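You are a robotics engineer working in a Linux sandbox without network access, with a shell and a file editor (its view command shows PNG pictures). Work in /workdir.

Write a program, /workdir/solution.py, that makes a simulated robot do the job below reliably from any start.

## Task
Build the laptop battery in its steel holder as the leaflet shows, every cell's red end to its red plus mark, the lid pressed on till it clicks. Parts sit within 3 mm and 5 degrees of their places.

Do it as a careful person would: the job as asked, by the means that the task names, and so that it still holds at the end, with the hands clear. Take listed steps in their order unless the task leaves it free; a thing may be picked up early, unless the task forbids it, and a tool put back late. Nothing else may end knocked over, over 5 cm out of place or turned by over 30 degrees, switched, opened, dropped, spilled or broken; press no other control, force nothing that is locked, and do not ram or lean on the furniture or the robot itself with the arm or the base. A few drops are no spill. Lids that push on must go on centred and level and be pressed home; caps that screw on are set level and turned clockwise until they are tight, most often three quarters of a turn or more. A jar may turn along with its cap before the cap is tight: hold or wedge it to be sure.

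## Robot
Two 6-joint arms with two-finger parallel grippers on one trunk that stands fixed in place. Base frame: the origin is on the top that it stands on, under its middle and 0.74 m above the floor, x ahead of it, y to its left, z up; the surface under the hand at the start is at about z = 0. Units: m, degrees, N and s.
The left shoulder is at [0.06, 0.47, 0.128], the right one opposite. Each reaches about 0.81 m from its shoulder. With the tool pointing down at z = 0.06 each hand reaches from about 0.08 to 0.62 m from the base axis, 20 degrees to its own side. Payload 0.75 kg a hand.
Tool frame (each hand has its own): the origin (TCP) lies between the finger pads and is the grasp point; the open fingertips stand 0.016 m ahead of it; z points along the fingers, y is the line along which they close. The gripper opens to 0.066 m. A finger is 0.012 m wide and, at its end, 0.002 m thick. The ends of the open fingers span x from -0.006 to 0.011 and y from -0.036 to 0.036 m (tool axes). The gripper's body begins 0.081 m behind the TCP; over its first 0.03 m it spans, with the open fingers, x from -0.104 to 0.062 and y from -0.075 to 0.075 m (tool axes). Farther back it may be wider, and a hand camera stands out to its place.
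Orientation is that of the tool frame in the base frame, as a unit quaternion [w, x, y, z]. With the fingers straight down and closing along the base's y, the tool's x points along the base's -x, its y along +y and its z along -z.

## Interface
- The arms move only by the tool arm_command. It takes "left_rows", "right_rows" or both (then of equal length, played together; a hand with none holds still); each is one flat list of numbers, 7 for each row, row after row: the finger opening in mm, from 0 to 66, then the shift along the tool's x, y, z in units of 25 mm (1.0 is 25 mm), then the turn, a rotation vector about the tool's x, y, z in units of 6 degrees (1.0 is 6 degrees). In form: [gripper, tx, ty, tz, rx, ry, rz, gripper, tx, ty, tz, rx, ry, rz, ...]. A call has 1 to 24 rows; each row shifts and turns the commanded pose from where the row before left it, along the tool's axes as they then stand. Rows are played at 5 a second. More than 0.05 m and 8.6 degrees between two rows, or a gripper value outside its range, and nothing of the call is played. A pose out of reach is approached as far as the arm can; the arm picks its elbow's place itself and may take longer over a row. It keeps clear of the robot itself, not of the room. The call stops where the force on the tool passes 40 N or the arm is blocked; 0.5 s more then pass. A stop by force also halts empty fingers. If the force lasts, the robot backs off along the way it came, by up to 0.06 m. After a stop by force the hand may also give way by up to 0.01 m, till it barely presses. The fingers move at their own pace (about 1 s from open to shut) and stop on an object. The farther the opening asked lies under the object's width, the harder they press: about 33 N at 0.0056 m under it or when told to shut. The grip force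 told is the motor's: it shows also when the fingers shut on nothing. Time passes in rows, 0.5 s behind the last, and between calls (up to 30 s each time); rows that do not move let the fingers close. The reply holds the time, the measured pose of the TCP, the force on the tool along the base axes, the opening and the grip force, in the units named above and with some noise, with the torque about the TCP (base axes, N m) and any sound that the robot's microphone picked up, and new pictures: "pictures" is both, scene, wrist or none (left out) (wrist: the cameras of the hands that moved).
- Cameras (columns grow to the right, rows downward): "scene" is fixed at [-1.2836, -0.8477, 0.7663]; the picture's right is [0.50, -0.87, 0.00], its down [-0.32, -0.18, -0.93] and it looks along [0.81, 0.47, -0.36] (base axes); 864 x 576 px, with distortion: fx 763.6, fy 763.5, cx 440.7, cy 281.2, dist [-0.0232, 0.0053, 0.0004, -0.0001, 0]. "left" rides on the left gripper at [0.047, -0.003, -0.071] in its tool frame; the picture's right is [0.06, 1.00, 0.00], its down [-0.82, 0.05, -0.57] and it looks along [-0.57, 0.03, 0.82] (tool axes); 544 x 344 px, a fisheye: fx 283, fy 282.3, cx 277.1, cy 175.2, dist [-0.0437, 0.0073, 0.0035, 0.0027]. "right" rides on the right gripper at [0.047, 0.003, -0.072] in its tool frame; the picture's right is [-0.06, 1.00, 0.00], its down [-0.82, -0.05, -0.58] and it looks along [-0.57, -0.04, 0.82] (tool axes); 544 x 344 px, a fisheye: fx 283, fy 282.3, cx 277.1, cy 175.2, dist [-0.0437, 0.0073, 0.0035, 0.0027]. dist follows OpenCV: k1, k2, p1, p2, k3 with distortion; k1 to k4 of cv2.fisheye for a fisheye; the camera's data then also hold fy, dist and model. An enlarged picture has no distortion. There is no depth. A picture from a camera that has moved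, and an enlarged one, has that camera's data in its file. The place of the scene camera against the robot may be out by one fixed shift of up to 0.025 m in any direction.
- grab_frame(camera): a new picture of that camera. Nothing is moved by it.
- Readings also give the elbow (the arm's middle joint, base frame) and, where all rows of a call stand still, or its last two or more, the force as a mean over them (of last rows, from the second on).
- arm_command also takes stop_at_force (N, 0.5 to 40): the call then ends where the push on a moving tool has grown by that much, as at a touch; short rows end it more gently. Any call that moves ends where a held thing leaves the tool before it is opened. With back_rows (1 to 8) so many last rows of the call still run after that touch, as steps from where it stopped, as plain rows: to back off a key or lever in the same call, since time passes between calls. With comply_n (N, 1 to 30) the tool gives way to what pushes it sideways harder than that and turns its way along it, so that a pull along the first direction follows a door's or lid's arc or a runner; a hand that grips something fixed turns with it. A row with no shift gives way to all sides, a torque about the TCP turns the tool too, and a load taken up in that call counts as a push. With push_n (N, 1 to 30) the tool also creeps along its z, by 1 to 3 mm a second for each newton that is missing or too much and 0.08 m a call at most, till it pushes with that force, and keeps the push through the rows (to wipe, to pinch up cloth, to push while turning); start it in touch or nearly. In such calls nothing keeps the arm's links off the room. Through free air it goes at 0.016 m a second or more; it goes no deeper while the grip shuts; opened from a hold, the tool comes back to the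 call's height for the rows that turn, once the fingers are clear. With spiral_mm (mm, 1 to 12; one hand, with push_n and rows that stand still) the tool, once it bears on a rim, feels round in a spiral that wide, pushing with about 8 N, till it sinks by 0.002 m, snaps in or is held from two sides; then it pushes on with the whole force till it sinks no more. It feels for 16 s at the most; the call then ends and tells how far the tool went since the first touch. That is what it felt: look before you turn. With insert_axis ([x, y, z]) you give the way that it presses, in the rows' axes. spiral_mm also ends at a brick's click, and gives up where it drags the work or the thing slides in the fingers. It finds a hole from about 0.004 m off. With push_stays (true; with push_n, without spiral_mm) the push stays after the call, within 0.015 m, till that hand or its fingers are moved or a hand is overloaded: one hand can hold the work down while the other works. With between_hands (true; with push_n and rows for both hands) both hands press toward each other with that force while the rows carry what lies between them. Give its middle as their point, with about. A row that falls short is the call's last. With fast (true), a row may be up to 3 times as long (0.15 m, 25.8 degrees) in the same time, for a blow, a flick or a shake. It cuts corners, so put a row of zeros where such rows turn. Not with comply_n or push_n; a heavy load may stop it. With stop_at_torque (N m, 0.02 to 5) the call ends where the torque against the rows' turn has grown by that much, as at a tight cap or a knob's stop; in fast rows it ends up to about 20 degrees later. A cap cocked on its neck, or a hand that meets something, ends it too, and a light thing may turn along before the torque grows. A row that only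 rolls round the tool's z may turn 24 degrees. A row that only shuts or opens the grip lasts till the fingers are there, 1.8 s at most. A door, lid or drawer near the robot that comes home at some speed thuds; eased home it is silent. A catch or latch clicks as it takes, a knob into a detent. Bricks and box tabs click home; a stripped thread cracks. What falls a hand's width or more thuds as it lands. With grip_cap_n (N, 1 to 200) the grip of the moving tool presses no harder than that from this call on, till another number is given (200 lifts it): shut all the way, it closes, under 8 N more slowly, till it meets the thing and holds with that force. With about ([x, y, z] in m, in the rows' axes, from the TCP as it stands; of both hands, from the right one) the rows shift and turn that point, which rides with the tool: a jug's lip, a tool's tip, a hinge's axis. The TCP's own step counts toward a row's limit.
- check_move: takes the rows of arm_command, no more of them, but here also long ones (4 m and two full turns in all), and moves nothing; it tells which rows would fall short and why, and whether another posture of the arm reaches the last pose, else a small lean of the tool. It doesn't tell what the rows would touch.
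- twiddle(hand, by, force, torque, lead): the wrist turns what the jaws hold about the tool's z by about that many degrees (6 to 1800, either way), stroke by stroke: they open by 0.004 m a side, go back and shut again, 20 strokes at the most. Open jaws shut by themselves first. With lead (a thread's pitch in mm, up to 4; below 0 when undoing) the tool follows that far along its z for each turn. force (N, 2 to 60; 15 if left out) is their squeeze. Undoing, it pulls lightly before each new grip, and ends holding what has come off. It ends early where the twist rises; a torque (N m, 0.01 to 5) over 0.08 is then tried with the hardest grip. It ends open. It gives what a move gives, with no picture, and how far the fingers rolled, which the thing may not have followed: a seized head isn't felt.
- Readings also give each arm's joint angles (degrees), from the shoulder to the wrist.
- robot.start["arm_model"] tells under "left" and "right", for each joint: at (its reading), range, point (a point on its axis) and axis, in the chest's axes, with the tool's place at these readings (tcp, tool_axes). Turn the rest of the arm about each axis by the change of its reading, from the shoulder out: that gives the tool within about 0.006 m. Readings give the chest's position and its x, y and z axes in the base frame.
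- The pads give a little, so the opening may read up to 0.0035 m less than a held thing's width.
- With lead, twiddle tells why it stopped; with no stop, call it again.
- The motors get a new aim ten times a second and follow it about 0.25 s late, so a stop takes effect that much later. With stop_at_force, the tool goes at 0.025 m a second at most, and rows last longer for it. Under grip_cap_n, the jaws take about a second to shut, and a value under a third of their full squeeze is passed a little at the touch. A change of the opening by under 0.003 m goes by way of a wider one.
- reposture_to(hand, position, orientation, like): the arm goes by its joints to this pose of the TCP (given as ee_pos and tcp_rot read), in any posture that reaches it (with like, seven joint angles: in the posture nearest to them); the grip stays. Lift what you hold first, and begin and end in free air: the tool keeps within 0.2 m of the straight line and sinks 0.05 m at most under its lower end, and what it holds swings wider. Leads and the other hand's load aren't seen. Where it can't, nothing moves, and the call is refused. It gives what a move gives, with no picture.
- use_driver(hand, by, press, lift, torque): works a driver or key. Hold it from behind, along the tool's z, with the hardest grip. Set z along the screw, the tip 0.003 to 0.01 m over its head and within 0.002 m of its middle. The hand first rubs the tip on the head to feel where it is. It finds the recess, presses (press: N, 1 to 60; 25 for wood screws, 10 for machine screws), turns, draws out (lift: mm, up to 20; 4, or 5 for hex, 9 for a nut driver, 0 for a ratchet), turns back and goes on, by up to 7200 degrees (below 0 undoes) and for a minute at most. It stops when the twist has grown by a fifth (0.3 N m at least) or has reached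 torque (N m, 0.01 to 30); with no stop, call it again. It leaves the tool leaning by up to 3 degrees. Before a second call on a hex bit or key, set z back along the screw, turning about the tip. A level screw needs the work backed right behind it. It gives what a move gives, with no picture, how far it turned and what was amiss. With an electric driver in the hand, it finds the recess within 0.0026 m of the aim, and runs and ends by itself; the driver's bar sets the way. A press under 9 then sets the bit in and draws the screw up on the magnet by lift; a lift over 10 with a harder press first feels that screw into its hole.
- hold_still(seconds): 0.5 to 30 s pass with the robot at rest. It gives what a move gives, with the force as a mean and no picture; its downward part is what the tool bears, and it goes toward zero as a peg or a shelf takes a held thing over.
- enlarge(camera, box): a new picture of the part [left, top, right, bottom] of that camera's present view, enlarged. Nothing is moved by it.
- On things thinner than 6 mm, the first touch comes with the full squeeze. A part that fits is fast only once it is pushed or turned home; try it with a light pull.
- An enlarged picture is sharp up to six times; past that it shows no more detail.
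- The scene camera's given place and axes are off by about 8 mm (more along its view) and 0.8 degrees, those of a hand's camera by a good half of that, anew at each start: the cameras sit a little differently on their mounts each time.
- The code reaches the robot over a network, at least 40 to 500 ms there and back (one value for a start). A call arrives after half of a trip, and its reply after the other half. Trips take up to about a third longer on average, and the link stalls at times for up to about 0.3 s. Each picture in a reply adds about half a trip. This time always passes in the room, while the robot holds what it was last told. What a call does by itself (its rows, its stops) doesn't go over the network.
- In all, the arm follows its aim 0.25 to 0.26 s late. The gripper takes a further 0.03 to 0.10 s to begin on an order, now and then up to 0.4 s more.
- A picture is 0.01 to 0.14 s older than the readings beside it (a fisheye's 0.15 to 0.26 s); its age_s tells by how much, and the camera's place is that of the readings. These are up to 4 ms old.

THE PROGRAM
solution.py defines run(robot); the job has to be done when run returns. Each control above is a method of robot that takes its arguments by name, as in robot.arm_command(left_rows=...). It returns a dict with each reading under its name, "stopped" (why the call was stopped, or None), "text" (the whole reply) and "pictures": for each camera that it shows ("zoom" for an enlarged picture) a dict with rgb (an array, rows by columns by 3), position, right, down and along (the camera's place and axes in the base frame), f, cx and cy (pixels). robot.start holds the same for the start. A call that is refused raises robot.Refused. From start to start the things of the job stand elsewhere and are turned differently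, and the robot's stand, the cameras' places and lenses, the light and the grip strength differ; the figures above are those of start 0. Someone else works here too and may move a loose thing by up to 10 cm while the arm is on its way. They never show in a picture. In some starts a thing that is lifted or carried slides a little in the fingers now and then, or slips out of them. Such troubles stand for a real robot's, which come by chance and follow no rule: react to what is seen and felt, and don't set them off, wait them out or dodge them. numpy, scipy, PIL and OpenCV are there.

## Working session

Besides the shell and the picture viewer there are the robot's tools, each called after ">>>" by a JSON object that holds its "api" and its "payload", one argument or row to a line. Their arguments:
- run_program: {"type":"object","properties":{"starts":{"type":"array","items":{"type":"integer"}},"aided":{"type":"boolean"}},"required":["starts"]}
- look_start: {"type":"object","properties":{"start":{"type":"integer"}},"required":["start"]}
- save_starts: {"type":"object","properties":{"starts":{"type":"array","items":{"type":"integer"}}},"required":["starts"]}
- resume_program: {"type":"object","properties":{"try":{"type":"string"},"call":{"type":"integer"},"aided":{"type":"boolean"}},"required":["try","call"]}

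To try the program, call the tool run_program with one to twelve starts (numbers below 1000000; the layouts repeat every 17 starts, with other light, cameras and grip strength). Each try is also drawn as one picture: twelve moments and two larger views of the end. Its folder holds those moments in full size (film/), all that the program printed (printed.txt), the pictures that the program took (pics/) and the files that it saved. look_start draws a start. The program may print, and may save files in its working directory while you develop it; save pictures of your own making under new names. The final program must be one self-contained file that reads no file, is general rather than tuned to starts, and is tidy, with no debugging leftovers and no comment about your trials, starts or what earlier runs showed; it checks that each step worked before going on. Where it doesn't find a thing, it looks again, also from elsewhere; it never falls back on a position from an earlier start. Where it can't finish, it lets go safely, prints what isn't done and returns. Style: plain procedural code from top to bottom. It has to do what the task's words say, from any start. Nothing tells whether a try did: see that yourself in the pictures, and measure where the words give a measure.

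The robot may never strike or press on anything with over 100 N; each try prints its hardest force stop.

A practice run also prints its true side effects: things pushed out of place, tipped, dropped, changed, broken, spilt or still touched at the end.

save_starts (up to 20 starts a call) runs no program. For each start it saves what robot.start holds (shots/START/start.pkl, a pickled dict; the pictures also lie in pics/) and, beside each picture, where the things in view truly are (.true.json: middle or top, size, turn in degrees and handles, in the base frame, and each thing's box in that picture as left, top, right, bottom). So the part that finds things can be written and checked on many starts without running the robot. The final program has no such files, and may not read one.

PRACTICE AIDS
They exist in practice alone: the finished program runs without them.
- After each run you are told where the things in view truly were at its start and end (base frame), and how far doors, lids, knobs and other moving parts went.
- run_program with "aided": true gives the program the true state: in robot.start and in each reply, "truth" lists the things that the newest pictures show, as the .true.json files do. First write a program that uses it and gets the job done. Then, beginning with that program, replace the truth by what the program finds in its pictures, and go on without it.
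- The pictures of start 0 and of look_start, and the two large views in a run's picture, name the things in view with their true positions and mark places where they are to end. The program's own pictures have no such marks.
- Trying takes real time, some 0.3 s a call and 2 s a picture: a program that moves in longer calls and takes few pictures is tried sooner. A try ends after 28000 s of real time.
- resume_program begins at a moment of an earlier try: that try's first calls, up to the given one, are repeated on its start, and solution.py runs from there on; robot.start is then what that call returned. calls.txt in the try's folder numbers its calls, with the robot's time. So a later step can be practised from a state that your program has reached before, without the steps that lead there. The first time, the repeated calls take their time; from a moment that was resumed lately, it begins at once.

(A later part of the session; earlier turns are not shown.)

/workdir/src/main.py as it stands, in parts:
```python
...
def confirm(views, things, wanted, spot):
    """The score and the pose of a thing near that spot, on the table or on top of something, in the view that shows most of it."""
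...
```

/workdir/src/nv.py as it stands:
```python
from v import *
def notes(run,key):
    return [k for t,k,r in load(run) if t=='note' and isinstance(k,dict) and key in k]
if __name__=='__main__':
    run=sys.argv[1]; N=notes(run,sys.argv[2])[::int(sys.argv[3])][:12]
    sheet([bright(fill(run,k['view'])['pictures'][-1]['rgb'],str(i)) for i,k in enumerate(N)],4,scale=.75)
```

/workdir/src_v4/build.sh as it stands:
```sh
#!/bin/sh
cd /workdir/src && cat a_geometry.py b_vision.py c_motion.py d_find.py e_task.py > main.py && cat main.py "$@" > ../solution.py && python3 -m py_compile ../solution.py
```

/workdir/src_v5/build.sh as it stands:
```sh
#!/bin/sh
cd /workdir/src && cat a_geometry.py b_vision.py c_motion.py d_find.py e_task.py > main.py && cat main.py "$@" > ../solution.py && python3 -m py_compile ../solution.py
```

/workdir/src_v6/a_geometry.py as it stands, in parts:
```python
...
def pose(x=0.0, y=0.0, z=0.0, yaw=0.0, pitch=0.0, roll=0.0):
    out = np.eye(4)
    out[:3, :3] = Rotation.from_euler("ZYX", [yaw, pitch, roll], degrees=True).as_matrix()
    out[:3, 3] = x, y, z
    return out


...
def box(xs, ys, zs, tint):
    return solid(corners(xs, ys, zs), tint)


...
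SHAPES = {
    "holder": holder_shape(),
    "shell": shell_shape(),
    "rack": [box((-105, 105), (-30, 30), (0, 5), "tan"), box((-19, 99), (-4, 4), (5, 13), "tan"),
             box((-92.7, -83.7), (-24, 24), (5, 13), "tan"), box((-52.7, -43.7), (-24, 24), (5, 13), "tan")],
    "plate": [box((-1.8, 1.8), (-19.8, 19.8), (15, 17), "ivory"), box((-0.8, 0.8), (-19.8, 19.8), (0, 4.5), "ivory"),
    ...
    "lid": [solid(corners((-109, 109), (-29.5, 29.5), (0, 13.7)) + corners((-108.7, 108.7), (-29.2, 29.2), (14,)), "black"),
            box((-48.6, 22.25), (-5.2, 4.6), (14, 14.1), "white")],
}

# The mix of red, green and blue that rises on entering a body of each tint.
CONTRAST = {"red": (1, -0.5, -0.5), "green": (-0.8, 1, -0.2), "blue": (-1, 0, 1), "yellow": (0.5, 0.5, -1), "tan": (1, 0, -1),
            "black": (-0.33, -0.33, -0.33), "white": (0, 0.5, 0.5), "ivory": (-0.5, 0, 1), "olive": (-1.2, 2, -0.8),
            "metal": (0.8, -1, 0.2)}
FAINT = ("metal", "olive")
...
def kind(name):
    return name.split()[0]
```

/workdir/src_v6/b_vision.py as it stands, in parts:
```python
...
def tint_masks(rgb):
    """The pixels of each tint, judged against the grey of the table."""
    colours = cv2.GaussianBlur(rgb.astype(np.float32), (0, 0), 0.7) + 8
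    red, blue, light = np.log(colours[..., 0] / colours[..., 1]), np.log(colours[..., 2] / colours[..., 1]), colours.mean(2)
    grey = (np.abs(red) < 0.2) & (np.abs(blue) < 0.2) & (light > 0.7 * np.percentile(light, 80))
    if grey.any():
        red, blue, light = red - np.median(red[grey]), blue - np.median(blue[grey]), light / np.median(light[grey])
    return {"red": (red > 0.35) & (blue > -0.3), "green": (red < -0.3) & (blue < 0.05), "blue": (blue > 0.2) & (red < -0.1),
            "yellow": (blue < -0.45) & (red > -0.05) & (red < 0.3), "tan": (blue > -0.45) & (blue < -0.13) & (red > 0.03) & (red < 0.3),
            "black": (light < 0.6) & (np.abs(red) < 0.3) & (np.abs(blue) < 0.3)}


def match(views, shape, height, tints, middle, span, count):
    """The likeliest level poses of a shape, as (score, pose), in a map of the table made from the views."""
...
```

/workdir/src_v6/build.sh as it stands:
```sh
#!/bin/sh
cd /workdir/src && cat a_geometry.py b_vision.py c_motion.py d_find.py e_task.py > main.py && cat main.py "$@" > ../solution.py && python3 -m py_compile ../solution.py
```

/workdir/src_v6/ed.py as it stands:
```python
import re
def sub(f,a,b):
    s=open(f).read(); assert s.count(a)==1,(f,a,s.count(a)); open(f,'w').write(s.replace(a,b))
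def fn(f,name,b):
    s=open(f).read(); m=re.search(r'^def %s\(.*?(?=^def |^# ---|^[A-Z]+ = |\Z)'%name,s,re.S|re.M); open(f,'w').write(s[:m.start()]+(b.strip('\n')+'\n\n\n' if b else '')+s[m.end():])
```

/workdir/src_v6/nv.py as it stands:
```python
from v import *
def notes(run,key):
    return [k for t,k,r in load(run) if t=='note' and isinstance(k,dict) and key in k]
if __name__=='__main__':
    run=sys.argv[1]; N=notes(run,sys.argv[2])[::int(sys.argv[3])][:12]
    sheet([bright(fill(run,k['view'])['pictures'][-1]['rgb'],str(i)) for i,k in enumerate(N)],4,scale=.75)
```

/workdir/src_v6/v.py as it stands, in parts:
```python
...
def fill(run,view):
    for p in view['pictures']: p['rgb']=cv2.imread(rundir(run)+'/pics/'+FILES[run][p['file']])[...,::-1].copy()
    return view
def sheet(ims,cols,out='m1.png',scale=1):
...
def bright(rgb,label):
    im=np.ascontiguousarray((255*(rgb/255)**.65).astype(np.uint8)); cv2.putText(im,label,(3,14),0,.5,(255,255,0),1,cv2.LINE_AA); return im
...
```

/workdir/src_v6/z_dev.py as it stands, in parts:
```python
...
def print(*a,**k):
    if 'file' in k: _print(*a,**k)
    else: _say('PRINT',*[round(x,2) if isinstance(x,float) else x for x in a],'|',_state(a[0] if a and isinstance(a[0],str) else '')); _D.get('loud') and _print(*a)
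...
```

>>> {"api": "run_program", "payload": {
  "starts": [17,18,19,20,21,22,23,24,25,26],
  "aided": true
}}

```text
start 17: the program ran to its end; ended at 505 s after 293 calls; force stops 0; side effects: none; picture: runs/035_start17/film.png
truly, at the start (base frame, m): steel battery holder middle [0.151, 0.02, 0.009], turned -74.0 degrees; lower battery shell middle [-0.009, -0.273, 0.006], turned -90.0 degrees; contact plate middle [0.189, -0.157, 0.014], turned -95.0 degrees; contact plate middle [0.186, -0.197, 0.014], turned -95.0 degrees; protection board middle [0.181, -0.285, 0.013], turned -95.0 degrees; lithium cell middle [0.052, 0.328, 0.014], turned -8.0 degrees; lithium cell middle [0.045, 0.279, 0.014], turned 172.0 degrees; lithium cell middle [0.039, 0.229, 0.014], turned -8.0 degrees; lithium cell middle [0.151, 0.315, 0.014], turned -8.0 degrees; lithium cell middle [0.144, 0.265, 0.014], turned -8.0 degrees; lithium cell middle [0.138, 0.216, 0.014], turned 172.0 degrees; battery lid middle [0.076, -0.241, 0.007], turned -86.0 degrees; leaflet middle [0.415, -0.091, 0.133], turned -102.0 degrees; slotted parts rack middle [0.182, -0.245, 0.007], turned -95.0 degrees; cell rack middle [0.095, 0.272, 0.004], turned -98.0 degrees
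truly, at the end (base frame, m): steel battery holder middle [0.151, 0.02, 0.009], turned -74.0 degrees; lower battery shell middle [0.151, 0.021, 0.018], turned -74.0 degrees; contact plate middle [0.197, 0.089, 0.009], turned 16.0 degrees; contact plate middle [0.155, -0.122, 0.002], turned -68.0 degrees; protection board middle [0.16, -0.236, 0.009], turned -115.0 degrees; lithium cell middle [0.052, 0.328, 0.014], turned -8.0 degrees; lithium cell middle [0.045, 0.279, 0.014], turned 172.0 degrees; lithium cell middle [0.039, 0.229, 0.014], turned -8.0 degrees; lithium cell middle [0.151, 0.315, 0.014], turned -8.0 degrees; lithium cell middle [0.144, 0.265, 0.014], turned -8.0 degrees; lithium cell middle [0.138, 0.216, 0.014], turned 172.0 degrees; battery lid middle [0.076, -0.241, 0.007], turned -86.0 degrees; slotted parts rack middle [0.18, -0.25, 0.007], turned -95.0 degrees; cell rack middle [0.095, 0.272, 0.004], turned -98.0 degrees; leaflet middle [0.415, -0.091, 0.133], turned -102.0 degrees

start 18: the program ran to its end; ended at 400 s after 244 calls; force stops 0; side effects: none; picture: runs/035_start18/film.png
truly, at the start (base frame, m): steel battery holder middle [0.178, -0.045, 0.009], turned 78.0 degrees; lower battery shell middle [0.251, 0.23, 0.006], turned 87.0 degrees; contact plate middle [0.004, 0.109, 0.014], turned 98.0 degrees; contact plate middle [-0.002, 0.149, 0.014], turned 98.0 degrees; protection board middle [-0.017, 0.235, 0.013], turned 98.0 degrees; lithium cell middle [0.199, -0.37, 0.014], turned 164.0 degrees; lithium cell middle [0.212, -0.322, 0.014], turned -16.0 degrees; lithium cell middle [0.226, -0.274, 0.014], turned 164.0 degrees; lithium cell middle [0.103, -0.343, 0.014], turned 164.0 degrees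; lithium cell middle [0.116, -0.295, 0.014], turned 164.0 degrees; lithium cell middle [0.13, -0.247, 0.014], turned -16.0 degrees; battery lid middle [0.165, 0.234, 0.007], turned 90.0 degrees; cell rack middle [0.164, -0.309, 0.004], turned 74.0 degrees
truly, at the end (base frame, m): steel battery holder middle [0.178, -0.045, 0.009], turned 78.0 degrees; lower battery shell middle [0.177, -0.045, 0.018], turned 78.0 degrees; contact plate middle [0.174, -0.082, 0.022], turned 78.0 degrees; contact plate middle [0.081, 0.169, 0.009], turned 98.0 degrees; protection board middle [0.154, -0.043, 0.026], turned 78.0 degrees; lithium cell middle [0.199, -0.37, 0.014], turned 164.0 degrees; lithium cell middle [0.212, -0.322, 0.014], turned -16.0 degrees; lithium cell middle [0.226, -0.274, 0.014], turned 164.0 degrees; lithium cell middle [0.103, -0.343, 0.014], turned 164.0 degrees; lithium cell middle [0.116, -0.295, 0.014], turned 164.0 degrees; lithium cell middle [0.13, -0.247, 0.014], turned -16.0 degrees; battery lid middle [0.165, 0.234, 0.007], turned 90.0 degrees; cell rack middle [0.164, -0.309, 0.004], turned 74.0 degrees; slotted parts rack middle [-0.009, 0.204, 0.007], turned 98.0 degrees; leaflet middle [-0.183, -0.052, 0.133], turned 86.0 degrees

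start 19: the program ran to its end; ended at 476 s after 271 calls; force stops 0; side effects: none; picture: runs/035_start19/film.png
truly, at the start (base frame, m): steel battery holder middle [0.138, 0.007, 0.009], turned -99.0 degrees; lower battery shell middle [-0.004, -0.28, 0.006], turned -93.0 degrees; contact plate middle [0.185, -0.191, 0.014], turned -88.0 degrees; contact plate middle [0.187, -0.231, 0.014], turned -88.0 degrees; protection board middle [0.193, -0.319, 0.013], turned -88.0 degrees; lithium cell middle [0.091, 0.339, 0.014], turned -6.0 degrees; lithium cell middle [0.085, 0.289, 0.014], turned 174.0 degrees; lithium cell middle [0.08, 0.239, 0.014], turned -6.0 degrees; lithium cell middle [0.19, 0.328, 0.014], turned -6.0 degrees; lithium cell middle [0.185, 0.278, 0.014], turned -6.0 degrees; lithium cell middle [0.179, 0.228, 0.014], turned 174.0 degrees; battery lid middle [0.084, -0.275, 0.007], turned -89.0 degrees; slotted parts rack middle [0.189, -0.279, 0.007], turned -88.0 degrees; cell rack middle [0.135, 0.284, 0.004], turned -96.0 degrees; leaflet middle [0.355, -0.067, 0.133], turned -87.0 degrees
truly, at the end (base frame, m): steel battery holder middle [0.138, 0.007, 0.009], turned -99.0 degrees; lower battery shell middle [0.137, 0.007, 0.018], turned -99.0 degrees; contact plate middle [0.138, 0.042, 0.022], turned -99.0 degrees; contact plate middle [0.126, -0.027, 0.022], turned -99.0 degrees; protection board middle [0.179, 0.002, 0.015], turned -99.0 degrees; lithium cell middle [0.091, 0.339, 0.014], turned -6.0 degrees; lithium cell middle [0.085, 0.289, 0.014], turned 174.0 degrees; lithium cell middle [0.08, 0.239, 0.014], turned -6.0 degrees; lithium cell middle [0.19, 0.328, 0.014], turned -6.0 degrees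; lithium cell middle [0.185, 0.278, 0.014], turned -6.0 degrees; lithium cell middle [0.179, 0.228, 0.014], turned 174.0 degrees; battery lid middle [0.084, -0.275, 0.007], turned -89.0 degrees; leaflet middle [0.355, -0.067, 0.133], turned -87.0 degrees; cell rack middle [0.135, 0.284, 0.004], turned -96.0 degrees; slotted parts rack middle [0.187, -0.285, 0.007], turned -87.0 degrees

start 20: the program ran to its end; ended at 450 s after 254 calls; force stops 0; side effects: none; picture: runs/035_start20/film.png
truly, at the start (base frame, m): steel battery holder middle [0.142, 0.008, 0.009], turned -76.0 degrees; lower battery shell middle [-0.023, -0.226, 0.006], turned -91.0 degrees; contact plate middle [0.217, -0.163, 0.014], turned -91.0 degrees; contact plate middle [0.217, -0.203, 0.014], turned -91.0 degrees; protection board middle [0.218, -0.291, 0.013], turned -91.0 degrees; lithium cell middle [0.085, 0.324, 0.014], turned -7.0 degrees; lithium cell middle [0.079, 0.274, 0.014], turned 173.0 degrees; lithium cell middle [0.074, 0.224, 0.014], turned -7.0 degrees; lithium cell middle [0.185, 0.312, 0.014], turned -7.0 degrees; lithium cell middle [0.179, 0.262, 0.014], turned -7.0 degrees; lithium cell middle [0.173, 0.213, 0.014], turned 173.0 degrees; battery lid middle [0.106, -0.284, 0.007], turned -96.0 degrees; slotted parts rack middle [0.216, -0.251, 0.007], turned -91.0 degrees; cell rack middle [0.129, 0.268, 0.004], turned -97.0 degrees; leaflet middle [0.387, -0.05, 0.133], turned -85.0 degrees
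truly, at the end (base frame, m): steel battery holder middle [0.142, 0.008, 0.009], turned -76.0 degrees; lower battery shell middle [0.142, 0.008, 0.018], turned -76.0 degrees; contact plate middle [0.203, -0.187, 0.007], turned -79.0 degrees; contact plate middle [0.148, -0.04, 0.025], turned 14.0 degrees; protection board middle [0.208, -0.286, 0.013], turned -91.0 degrees; lithium cell middle [0.085, 0.324, 0.014], turned -7.0 degrees; lithium cell middle [0.079, 0.274, 0.014], turned 173.0 degrees; lithium cell middle [0.074, 0.224, 0.014], turned -7.0 degrees; lithium cell middle [0.185, 0.312, 0.014], turned -7.0 degrees; lithium cell middle [0.179, 0.262, 0.014], turned -7.0 degrees; lithium cell middle [0.173, 0.213, 0.014], turned 173.0 degrees; battery lid middle [0.106, -0.284, 0.007], turned -96.0 degrees; slotted parts rack middle [0.212, -0.258, 0.007], turned -91.0 degrees; cell rack middle [0.129, 0.268, 0.004], turned -97.0 degrees; leaflet middle [0.387, -0.05, 0.133], turned -85.0 degrees

start 21: the program ran to its end; ended at 544 s after 296 calls; force stops 0; side effects: none; picture: runs/035_start21/film.png
truly, at the start (base frame, m): steel battery holder middle [0.145, 0.018, 0.009], turned -74.0 degrees; lower battery shell middle [-0.003, -0.273, 0.006], turned -84.0 degrees; contact plate middle [0.208, -0.221, 0.014], turned -74.0 degrees; contact plate middle [0.219, -0.259, 0.014], turned -74.0 degrees; protection board middle [0.246, -0.343, 0.013], turned -74.0 degrees; lithium cell middle [0.105, 0.336, 0.014], turned -21.0 degrees; lithium cell middle [0.086, 0.289, 0.014], turned 159.0 degrees; lithium cell middle [0.068, 0.243, 0.014], turned -21.0 degrees; lithium cell middle [0.198, 0.299, 0.014], turned -21.0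 degrees; lithium cell middle [0.18, 0.253, 0.014], turned -21.0 degrees; lithium cell middle [0.161, 0.206, 0.014], turned 159.0 degrees; battery lid middle [0.099, -0.29, 0.007], turned -90.0 degrees; leaflet middle [0.438, -0.034, 0.133], turned -99.0 degrees; cell rack middle [0.133, 0.271, 0.004], turned -111.0 degrees; slotted parts rack middle [0.232, -0.305, 0.007], turned -74.0 degrees
truly, at the end (base frame, m): steel battery holder middle [0.145, 0.018, 0.009], turned -74.0 degrees; lower battery shell middle [0.145, 0.018, 0.018], turned -74.0 degrees; contact plate middle [0.131, 0.052, 0.023], turned -74.0 degrees; contact plate middle [0.15, -0.017, 0.023], turned -74.0 degrees; protection board middle [0.18, 0.027, 0.015], turned -74.0 degrees; lithium cell middle [0.105, 0.336, 0.014], turned -21.0 degrees; lithium cell middle [0.086, 0.289, 0.014], turned 159.0 degrees; lithium cell middle [0.068, 0.243, 0.014], turned -21.0 degrees; lithium cell middle [0.198, 0.299, 0.014], turned -21.0 degrees; lithium cell middle [0.18, 0.253, 0.014], turned -21.0 degrees; lithium cell middle [0.161, 0.206, 0.014], turned 159.0 degrees; battery lid middle [0.099, -0.29, 0.007], turned -90.0 degrees; cell rack middle [0.133, 0.271, 0.004], turned -111.0 degrees; leaflet middle [0.438, -0.034, 0.133], turned -99.0 degrees; slotted parts rack middle [0.23, -0.308, 0.007], turned -74.0 degrees

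start 22: the program ran to its end; ended at 498 s after 302 calls; force stops 0; side effects: none; picture: runs/035_start22/film.png
truly, at the start (base frame, m): steel battery holder middle [0.129, 0.031, 0.009], turned -89.0 degrees; lower battery shell middle [0.002, -0.3, 0.006], turned -89.0 degrees; contact plate middle [0.225, -0.195, 0.014], turned -99.0 degrees; contact plate middle [0.218, -0.235, 0.014], turned -99.0 degrees; protection board middle [0.207, -0.322, 0.013], turned -99.0 degrees; lithium cell middle [0.002, 0.343, 0.014], turned 1.0 degrees; lithium cell middle [0.003, 0.293, 0.014], turned -179.0 degrees; lithium cell middle [0.004, 0.243, 0.014], turned 1.0 degrees; lithium cell middle [0.102, 0.345, 0.014], turned 1.0 degrees; lithium cell middle [0.103, 0.295, 0.014], turned 1.0 degrees; lithium cell middle [0.104, 0.245, 0.014], turned -179.0 degrees; battery lid middle [0.112, -0.256, 0.007], turned -89.0 degrees; leaflet middle [0.381, -0.01, 0.133], turned -87.0 degrees; slotted parts rack middle [0.211, -0.282, 0.007], turned -99.0 degrees; cell rack middle [0.053, 0.294, 0.004], turned -89.0 degrees
truly, at the end (base frame, m): steel battery holder middle [0.129, 0.031, 0.009], turned -89.0 degrees; lower battery shell middle [0.129, 0.03, 0.018], turned -89.0 degrees; contact plate middle [0.122, 0.067, 0.022], turned -89.0 degrees; contact plate middle [0.124, -0.007, 0.023], turned -89.0 degrees; protection board middle [0.183, 0.024, 0.009], turned -89.0 degrees; lithium cell middle [0.002, 0.343, 0.014], turned 1.0 degrees; lithium cell middle [0.003, 0.293, 0.014], turned -179.0 degrees; lithium cell middle [0.004, 0.243, 0.014], turned 1.0 degrees; lithium cell middle [0.102, 0.345, 0.014], turned 1.0 degrees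; lithium cell middle [0.103, 0.295, 0.014], turned 1.0 degrees; lithium cell middle [0.104, 0.245, 0.014], turned -179.0 degrees; battery lid middle [0.112, -0.256, 0.007], turned -89.0 degrees; leaflet middle [0.381, -0.01, 0.133], turned -87.0 degrees; cell rack middle [0.053, 0.294, 0.004], turned -89.0 degrees; slotted parts rack middle [0.207, -0.288, 0.007], turned -99.0 degrees

start 23: the program ran to its end; ended at 386 s after 264 calls; force stops 0; side effects: none; picture: runs/035_start23/film.png
truly, at the start (base frame, m): steel battery holder middle [0.122, 0.022, 0.009], turned -88.0 degrees; lower battery shell middle [-0.007, -0.288, 0.006], turned -77.0 degrees; contact plate middle [0.235, -0.228, 0.014], turned -103.0 degrees; contact plate middle [0.226, -0.266, 0.014], turned -103.0 degrees; protection board middle [0.208, -0.353, 0.013], turned -103.0 degrees; lithium cell middle [0.024, 0.341, 0.014], turned -6.0 degrees; lithium cell middle [0.019, 0.292, 0.014], turned 174.0 degrees; lithium cell middle [0.013, 0.242, 0.014], turned -6.0 degrees; lithium cell middle [0.124, 0.33, 0.014], turned -6.0 degrees; lithium cell middle [0.118, 0.281, 0.014], turned -6.0 degrees; lithium cell middle [0.113, 0.231, 0.014], turned 174.0 degrees; battery lid middle [0.11, -0.259, 0.007], turned -91.0 degrees; slotted parts rack middle [0.215, -0.313, 0.007], turned -103.0 degrees
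truly, at the end (base frame, m): steel battery holder middle [0.122, 0.022, 0.009], turned -88.0 degrees; lower battery shell middle [0.121, 0.022, 0.018], turned -88.0 degrees; contact plate middle [0.114, 0.058, 0.023], turned -87.0 degrees; contact plate middle [0.117, -0.014, 0.023], turned -88.0 degrees; protection board middle [0.168, -0.11, 0.013], turned -107.0 degrees; lithium cell middle [0.024, 0.341, 0.014], turned -6.0 degrees; lithium cell middle [0.019, 0.292, 0.014], turned 174.0 degrees; lithium cell middle [0.013, 0.242, 0.014], turned -6.0 degrees; lithium cell middle [0.124, 0.33, 0.014], turned -6.0 degrees; lithium cell middle [0.118, 0.281, 0.014], turned -6.0 degrees; lithium cell middle [0.113, 0.231, 0.014], turned 174.0 degrees; battery lid middle [0.11, -0.259, 0.007], turned -91.0 degrees; slotted parts rack middle [0.212, -0.319, 0.007], turned -103.0 degrees; cell rack middle [0.069, 0.286, 0.004], turned -96.0 degrees; leaflet middle [0.368, 0.05, 0.133], turned -79.0 degrees

start 24: the program ran to its end; ended at 419 s after 252 calls; force stops 0; side effects: none; picture: runs/035_start24/film.png
truly, at the start (base frame, m): steel battery holder middle [0.147, 0.021, 0.009], turned -71.0 degrees; lower battery shell middle [0.0, -0.171, 0.006], turned -92.0 degrees; contact plate middle [0.209, -0.161, 0.014], turned -85.0 degrees; contact plate middle [0.212, -0.201, 0.014], turned -85.0 degrees; protection board middle [0.222, -0.288, 0.013], turned -85.0 degrees; lithium cell middle [0.115, 0.313, 0.014], turned 5.0 degrees; lithium cell middle [0.119, 0.263, 0.014], turned -175.0 degrees; lithium cell middle [0.123, 0.214, 0.014], turned 5.0 degrees; lithium cell middle [0.215, 0.322, 0.014], turned 5.0 degrees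; lithium cell middle [0.219, 0.272, 0.014], turned 5.0 degrees; lithium cell middle [0.223, 0.222, 0.014], turned -175.0 degrees; battery lid middle [0.125, -0.26, 0.007], turned -90.0 degrees; slotted parts rack middle [0.216, -0.249, 0.007], turned -85.0 degrees; cell rack middle [0.169, 0.268, 0.004], turned -85.0 degrees; leaflet middle [0.411, -0.115, 0.133], turned -78.0 degrees
truly, at the end (base frame, m): steel battery holder middle [0.147, 0.021, 0.009], turned -71.0 degrees; lower battery shell middle [0.147, 0.022, 0.018], turned -71.0 degrees; contact plate middle [0.209, -0.183, 0.007], turned -86.0 degrees; contact plate middle [0.207, -0.199, 0.01], turned -85.0 degrees; protection board middle [0.235, -0.294, 0.008], turned -82.0 degrees; lithium cell middle [0.115, 0.313, 0.014], turned 5.0 degrees; lithium cell middle [0.119, 0.263, 0.014], turned -175.0 degrees; lithium cell middle [0.123, 0.214, 0.014], turned 5.0 degrees; lithium cell middle [0.215, 0.322, 0.014], turned 5.0 degrees; lithium cell middle [0.219, 0.272, 0.014], turned 5.0 degrees; lithium cell middle [0.223, 0.222, 0.014], turned -175.0 degrees; battery lid middle [0.125, -0.26, 0.007], turned -90.0 degrees; slotted parts rack middle [0.212, -0.257, 0.007], turned -85.0 degrees; cell rack middle [0.169, 0.268, 0.004], turned -85.0 degrees; leaflet middle [0.411, -0.115, 0.133], turned -78.0 degrees

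start 25: the program ran to its end; ended at 388 s after 266 calls; force stops 0; side effects: none; picture: runs/035_start25/film.png
truly, at the start (base frame, m): steel battery holder middle [0.152, 0.014, 0.009], turned -96.0 degrees; lower battery shell middle [-0.014, -0.284, 0.006], turned -90.0 degrees; contact plate middle [0.189, -0.2, 0.014], turned -68.0 degrees; contact plate middle [0.204, -0.237, 0.014], turned -68.0 degrees; protection board middle [0.239, -0.318, 0.013], turned -68.0 degrees; lithium cell middle [0.052, 0.335, 0.014], turned 5.0 degrees; lithium cell middle [0.056, 0.286, 0.014], turned -175.0 degrees; lithium cell middle [0.06, 0.236, 0.014], turned 5.0 degrees; lithium cell middle [0.151, 0.344, 0.014], turned 5.0 degrees; lithium cell middle [0.156, 0.294, 0.014], turned 5.0 degrees; lithium cell middle [0.16, 0.244, 0.014], turned -175.0 degrees; battery lid middle [0.087, -0.284, 0.007], turned -91.0 degrees; leaflet middle [0.407, -0.081, 0.133], turned -91.0 degrees; cell rack middle [0.106, 0.29, 0.004], turned -85.0 degrees; slotted parts rack middle [0.222, -0.282, 0.007], turned -68.0 degrees
truly, at the end (base frame, m): steel battery holder middle [0.152, 0.014, 0.009], turned -96.0 degrees; lower battery shell middle [0.151, 0.013, 0.018], turned -96.0 degrees; contact plate middle [0.149, 0.05, 0.023], turned -96.0 degrees; contact plate middle [0.142, -0.022, 0.023], turned -95.0 degrees; protection board middle [0.178, -0.071, 0.019], turned -88.0 degrees; lithium cell middle [0.052, 0.335, 0.014], turned 5.0 degrees; lithium cell middle [0.056, 0.286, 0.014], turned -175.0 degrees; lithium cell middle [0.06, 0.236, 0.014], turned 5.0 degrees; lithium cell middle [0.151, 0.344, 0.014], turned 5.0 degrees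; lithium cell middle [0.156, 0.294, 0.014], turned 5.0 degrees; lithium cell middle [0.16, 0.244, 0.014], turned -175.0 degrees; battery lid middle [0.087, -0.284, 0.007], turned -91.0 degrees; leaflet middle [0.407, -0.081, 0.133], turned -91.0 degrees; cell rack middle [0.106, 0.29, 0.004], turned -85.0 degrees; slotted parts rack middle [0.219, -0.288, 0.007], turned -68.0 degrees

start 26: the program ran to its end; ended at 469 s after 243 calls; force stops 0; side effects: none; picture: runs/035_start26/film.png
truly, at the start (base frame, m): steel battery holder middle [0.165, -0.052, 0.009], turned 113.0 degrees; lower battery shell middle [0.25, 0.254, 0.006], turned 90.0 degrees; contact plate middle [0.004, 0.128, 0.014], turned 98.0 degrees; contact plate middle [-0.001, 0.168, 0.014], turned 98.0 degrees; protection board middle [-0.015, 0.255, 0.013], turned 98.0 degrees; lithium cell middle [0.179, -0.374, 0.014], turned 166.0 degrees; lithium cell middle [0.191, -0.325, 0.014], turned -14.0 degrees; lithium cell middle [0.203, -0.277, 0.014], turned 166.0 degrees; lithium cell middle [0.082, -0.35, 0.014], turned 166.0 degrees; lithium cell middle [0.094, -0.301, 0.014], turned 166.0 degrees; lithium cell middle [0.106, -0.253, 0.014], turned -14.0 degrees; battery lid middle [0.1, 0.246, 0.007], turned 83.0 degrees; cell rack middle [0.142, -0.313, 0.004], turned 76.0 degrees; slotted parts rack middle [-0.007, 0.215, 0.007], turned 98.0 degrees
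truly, at the end (base frame, m): steel battery holder middle [0.165, -0.052, 0.009], turned 113.0 degrees; lower battery shell middle [0.165, -0.053, 0.018], turned 113.0 degrees; contact plate middle [0.079, -0.134, 0.009], turned 112.0 degrees; protection board middle [0.095, -0.082, 0.005], turned 142.0 degrees; lithium cell middle [0.179, -0.374, 0.014], turned 166.0 degrees; lithium cell middle [0.191, -0.325, 0.014], turned -14.0 degrees; lithium cell middle [0.203, -0.277, 0.014], turned 166.0 degrees; lithium cell middle [0.082, -0.35, 0.014], turned 166.0 degrees; lithium cell middle [0.094, -0.301, 0.014], turned 166.0 degrees; lithium cell middle [0.106, -0.253, 0.014], turned -14.0 degrees; battery lid middle [0.1, 0.246, 0.007], turned 83.0 degrees; cell rack middle [0.142, -0.313, 0.004], turned 76.0 degrees; leaflet middle [-0.175, -0.047, 0.133], turned 89.0 degrees; slotted parts rack middle [-0.006, 0.221, 0.007], turned 97.0 degrees
```

```bash
cd /workdir/src; cat > q.py <<'E'
from nv import *
for w in ('plate','board'):
    ims=[]
    for s in range(17,27):
        run='35:%d'%s; seen=set()
        for k in notes(run,'close'):
            x=k['truth']; key=tuple(np.round(x['centre'],2))
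            if w in k['close'] and key not in seen:
                seen.add(key); ims.append(bright(fill(run,k['view'])['pictures'][-1]['rgb'],'%d z%d t%d'%(s,1000*x['centre'][2],x['tilt'])))
    sheet(ims,5,w+'.png',.6)
E
python3 -W ignore q.py; grep -h "TR \|induced\|trouble" ../runs/035_start26/dev.txt ../runs/035_start18/dev.txt| cut -c1-200
```

```text
135 PRINT induced drop plate 1 27 27 [182.03 -92.83  74.02]
149 TR [([88.0, -131.0, 9.0], 114.0, 0), ([-1.0, 170.0, 14.0], 98.0, 0)]
176 PRINT induced drop plate 2 5 22 [156.56 215.45  73.2 ]
189 TR [([88.0, -131.0, 9.0], 114.0, 0), ([49.0, 253.0, 2.0], 145.0, 90)]
222 PRINT induced drop board 26 26 [139.41 -72.54  55.31]
235 TR [([95.0, -82.0, 5.0], 142.0, 92)]
136 PRINT induced drop plate 1 26 27 [172.03 -82.2   81.06]
150 TR [([174.0, -82.0, 22.0], 78.0, 9), ([-2.0, 151.0, 14.0], 98.0, 0)]
177 PRINT induced drop plate 2 4 24 [115.51 197.26  72.78]
190 TR [([174.0, -82.0, 22.0], 78.0, 9), ([81.0, 169.0, 9.0], 98.0, 180)]
224 PRINT induced drop board 26 26 [152.56 -45.17  76.42]
237 TR [([154.0, -43.0, 26.0], 78.0, 8)]
```

View /workdir/pics/plate.png

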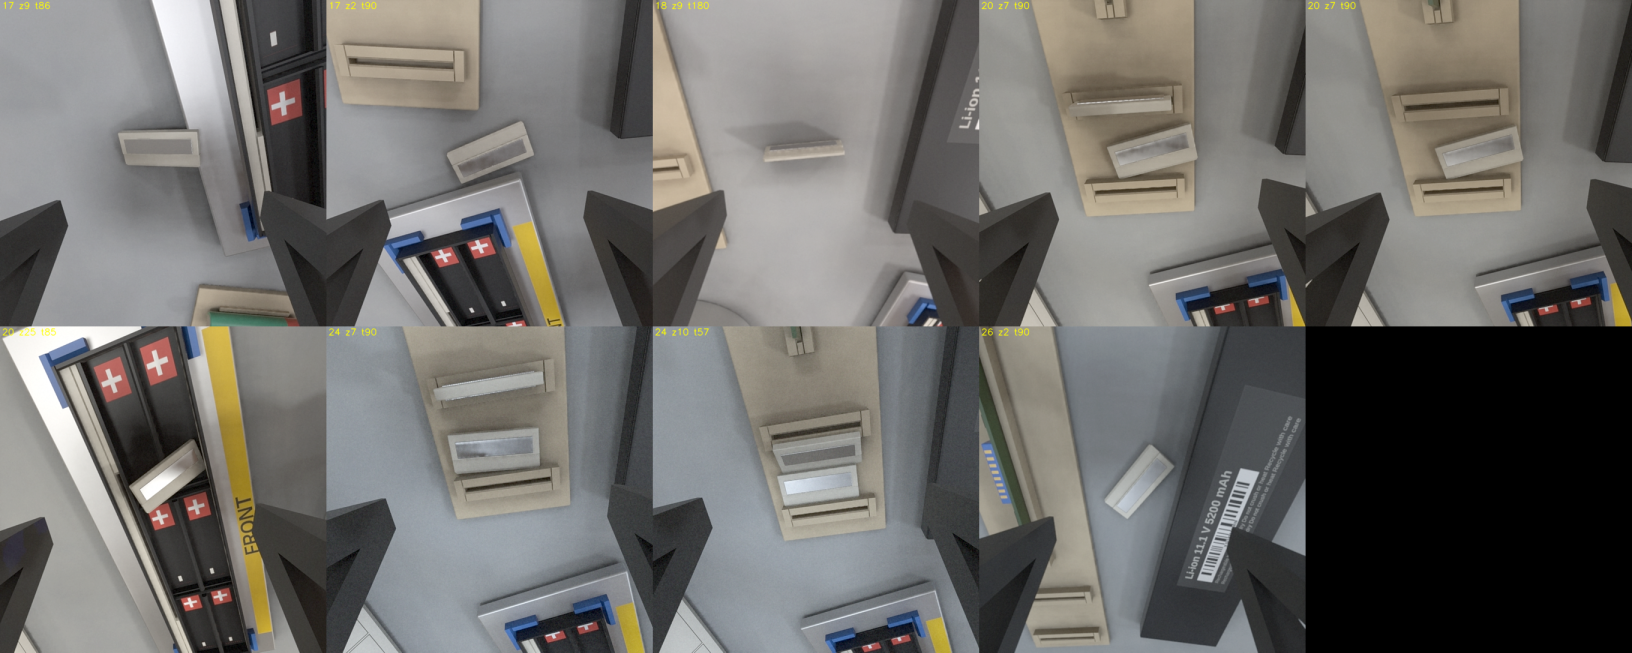

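View /workdir/pics/board.png

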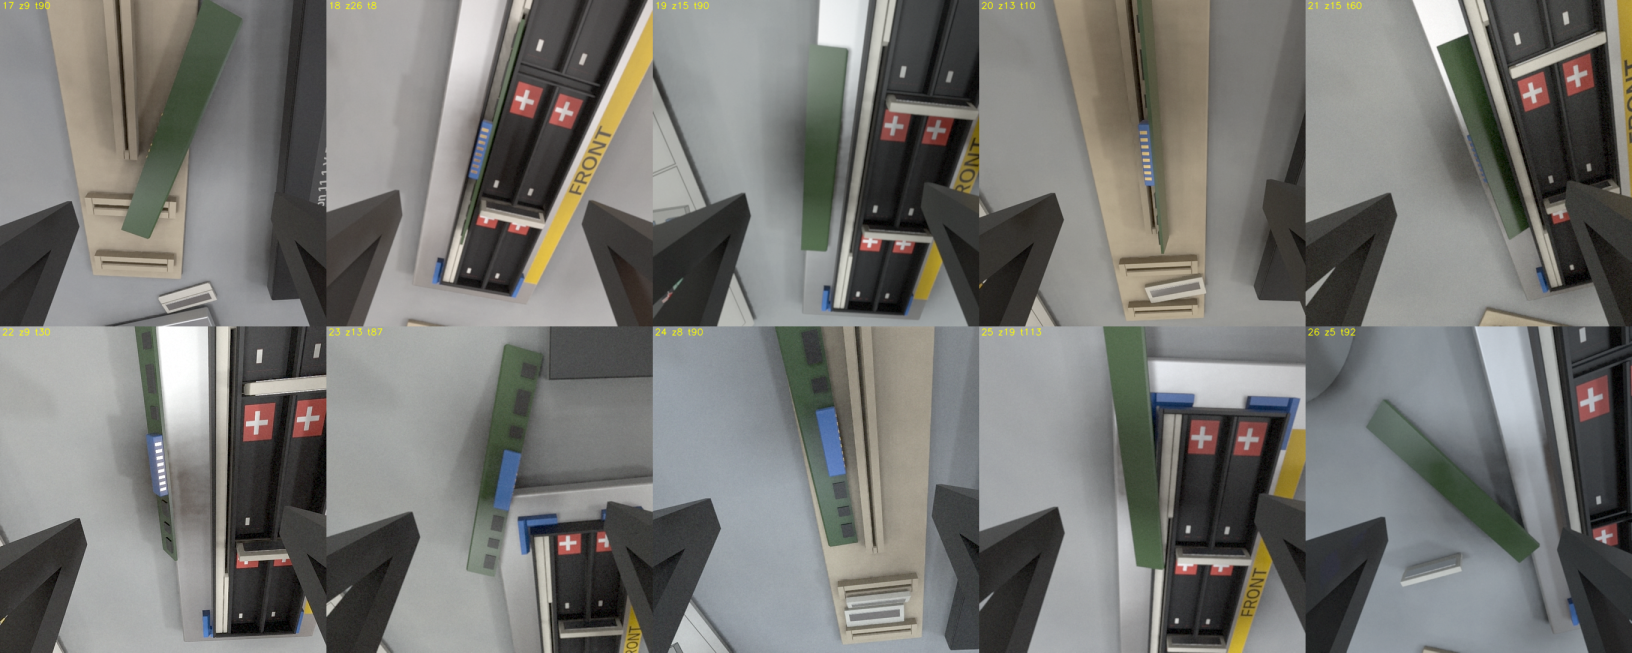

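```bash
cd /workdir/src; cat > q.py <<'E'
from ed import *
sub('a_geometry.py','''            box((-48.6, 22.25), (-5.2, 4.6), (14, 14.1), "white")],
''','''            box((-48.6, 22.25), (-5.2, 4.6), (14, 14.1), "white")],
    "flat_plate": [box((-19.8, 19.8), (-8.5, 8.5), (1, 3.4), "pale")],
    "flat_board": [box((-55, 55), (-8, 8), (0, 1.6), "olive")],
''')
sub('a_geometry.py','"metal": (0.8, -1, 0.2)}','"metal": (0.8, -1, 0.2), "pale": (0, 0.5, 0.5)}')
sub('b_vision.py','''    return {"red": (red''','''    shine = (colours[..., 1] + colours[..., 2]) / 2
    pale = np.log(shine / cv2.medianBlur(np.minimum(shine, 255).astype(np.uint8), 61))
    return {"pale": np.clip(pale / 0.2, 0, 1) * (blue > -0.2) * (np.abs(red) < 0.2), "olive": (red < -0.1) & (blue < -0.1),
            "red": (red''')
E
python3 q.py; cat > fs.py <<'E'
from nv import *
def cases(runs):
    for run in runs:
        for k in notes(run,'survey'):
            yield run,k,[fill(run,v) for v in k['views']]
if __name__=='__main__':
  for run,k,views in cases(['35:%d'%s for s in range(17,27)]):
    w=kind(k['survey']); arm=k['arm']
    for w in {w,'plate'}:
        T=[x for x in k['truth'] if w in x['name'] and (x['tilt']>12 or w=='board')]
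        if not T: continue
        F=match(views,SHAPES['flat_'+w],8,('pale' if w=='plate' else 'olive',),(140,170*arm['sign']),220,12 if w=='plate' else 3)
        out=[]
        for s,p in F:
            c,q=confirm(views,arm['things'],'flat_'+w,pose(z=2)@p)
            d=min(norm(1000*np.array(x['centre'][:2])-p[:2,3]) for x in T)
            out.append(('*' if d<16 else '')+'%.2f/%.2f'%(s,c)+('(%d,%d)'%tuple(q[:2,3]) if c>.6 else ''))
        print(run,w,[x['tilt'] for x in T],' '.join(out))
E
time python3 -W ignore fs.py
```

```text
Traceback (most recent call last):
  File "/workdir/src/fs.py", line 12, in <module>
    F=match(views,SHAPES['flat_'+w],8,('pale' if w=='plate' else 'olive',),(140,170*arm['sign']),220,12 if w=='plate' else 3)
                  ~~~~~~^^^^^^^^^^^
KeyError: 'flat_plate'

real	0m1.053s
user	0m0.619s
sys	0m0.113s
```

```bash
cd /workdir/src; ./build.sh z_dev.py; time python3 -W ignore fs.py
```

```text
35:17 plate [86] 0.89/0.75(76,-214) 0.83/0.57 0.82/0.67(289,-262) 0.81/0.57 0.81/0.65(299,-214) 0.77/0.67(308,-175) 0.77/0.59 0.77/0.77(298,-276) 0.76/0.66(157,-100) 0.76/0.41 0.76/0.87(78,-248) 0.71/0.28
35:17 plate [86, 90] 0.88/0.66(68,-215) 0.84/0.58 0.83/0.53 0.82/0.73(289,-261) 0.81/0.62(298,-216) 0.78/0.71(307,-178) 0.77/0.33 0.76/0.60(77,-246) 0.76/0.53 0.74/0.81(298,-276) 0.72/0.73(191,-91) 0.71/0.31
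35:17 board [90] *0.69/0.87(159,-236) 0.21/0.20 0.20/0.20
35:17 plate [86, 90] 0.89/0.83(68,-214) 0.84/0.59 0.83/0.72(289,-262) 0.82/0.57 0.81/0.70(294,-227) 0.78/0.68(307,-179) 0.77/0.51 0.76/0.43 0.76/0.65(77,-247) 0.76/0.74(298,-276) 0.75/0.43 0.72/0.74(191,-91)
35:18 plate [180] 0.89/0.78(166,206) 0.81/0.27 0.79/0.85(157,238) 0.74/0.67(204,68) 0.67/0.69(157,64) 0.66/0.50 0.65/0.50 0.64/0.59 0.58/0.59 0.54/0.53 0.50/0.49 0.50/0.27
35:18 board [8] *0.01/0.23 0.01/0.04 0.01/0.04
35:18 plate [180] 0.88/0.72(157,205) 0.78/0.55 0.77/0.85(157,238) 0.73/0.66(204,67) 0.70/0.23 0.70/0.53 0.66/0.69(157,65) 0.64/0.45 0.62/0.71(-23,-15) 0.55/0.40 0.51/0.23 0.51/0.70(231,51)
35:19 board [90] *0.83/0.78(181,11) 0.24/0.17 0.21/0.11
35:20 plate [90] 0.85/0.74(108,-251) 0.85/0.76(308,-161) 0.84/0.69(315,-239) *0.83/0.99(205,-175) 0.83/0.63(-66,-46) 0.80/0.57 0.77/0.40 0.76/0.63(168,-98) 0.73/0.59 0.69/0.72(327,-250) 0.68/0.31 0.64/0.56
35:20 plate [90, 85] *0.87/0.99(204,-179) 0.85/0.65(108,-251) 0.85/0.75(308,-168) 0.85/0.64(-66,-47) 0.84/0.72(315,-239) 0.80/0.40 0.78/0.37 0.75/0.73(160,-101) 0.75/0.60(104,-283) *0.70/0.86(145,-32) 0.70/0.22 0.68/0.73(327,-250)
35:20 board [10] 0.14/0.10 0.13/0.23 0.12/0.31
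35:20 plate [90, 85] 0.85/0.76(304,-163) 0.85/0.75(108,-250) *0.84/0.99(202,-180) 0.83/0.70(315,-239) 0.82/0.62(-66,-47) 0.80/0.37 0.78/0.36 0.75/0.73(160,-101) 0.74/0.67(109,-283) 0.70/0.20 *0.69/0.84(144,-33) 0.68/0.72(328,-250)
35:21 board [60] *0.78/0.63(170,32) 0.24/0.03 0.19/0.15
35:22 board [30] *0.18/0.22 0.09/0.17 0.07/0.10
35:23 board [87] *0.53/0.54 0.21/0.33 0.19/0.28
35:24 plate [90] 0.86/0.42 0.85/0.83(127,-226) 0.85/0.65(351,-248) 0.84/0.62(300,12) *0.83/0.99(214,-177) 0.82/0.59 0.77/0.35 0.76/0.57 0.75/0.69(179,-90) 0.73/0.42 0.73/0.43 0.70/0.65(361,-291)
35:24 plate [90, 57] 0.87/0.72(127,-230) *0.86/0.94(213,-182) 0.85/0.63(351,-250) 0.84/0.40 0.83/0.60(-59,-48) 0.83/0.63(299,15) 0.77/0.37 0.75/0.69(179,-90) 0.74/0.42 0.73/0.54 0.73/0.39 0.70/0.61(362,-294)
35:24 board [90] *0.42/0.53 0.35/0.28 0.21/0.25
35:24 plate [90, 58] 0.85/0.62(345,-246) 0.85/0.78(126,-229) *0.84/0.94(211,-185) 0.83/0.61(300,9) 0.83/0.42 0.80/0.60 0.78/0.49 0.77/0.69(-53,10) 0.77/0.68(129,-261) 0.75/0.61(161,-98) 0.73/0.47 0.73/0.39
35:25 board [113] *0.84/0.90(181,-67) 0.28/0.22 0.27/0.24
35:26 plate [90] 0.88/0.79(90,212) *0.84/1.00(47,248) 0.81/0.45 0.78/0.44 0.77/0.57 0.74/0.74(143,56) 0.73/0.24 0.69/0.53 0.62/0.67(94,41) 0.61/0.32 0.60/0.58 0.57/0.64(99,-6)
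35:26 board [92] 0.46/0.49 0.22/0.03 0.19/0.15
35:26 plate [90] 0.89/0.75(90,212) *0.85/1.00(47,247) 0.81/0.42 0.77/0.86(99,246) 0.77/0.37 0.74/0.73(142,56) 0.70/0.19 0.70/0.51 0.69/0.54 0.66/0.29 0.63/0.31 0.62/0.68(109,46)
real	0m22.505s
user	0m22.204s
sys	0m0.269s
```

```bash
cd /workdir/src; cat > q.py <<'E'
from fs import *
C=list(cases(['35:17'])); run,k,views=C[2]
C2=list(cases(['35:26'])); 
sheet([bright(v['pictures'][0]['rgb'],'') for v in views+C2[2][2][4:]],3)
E
python3 -W ignore q.py
```

```text
(no output)
```

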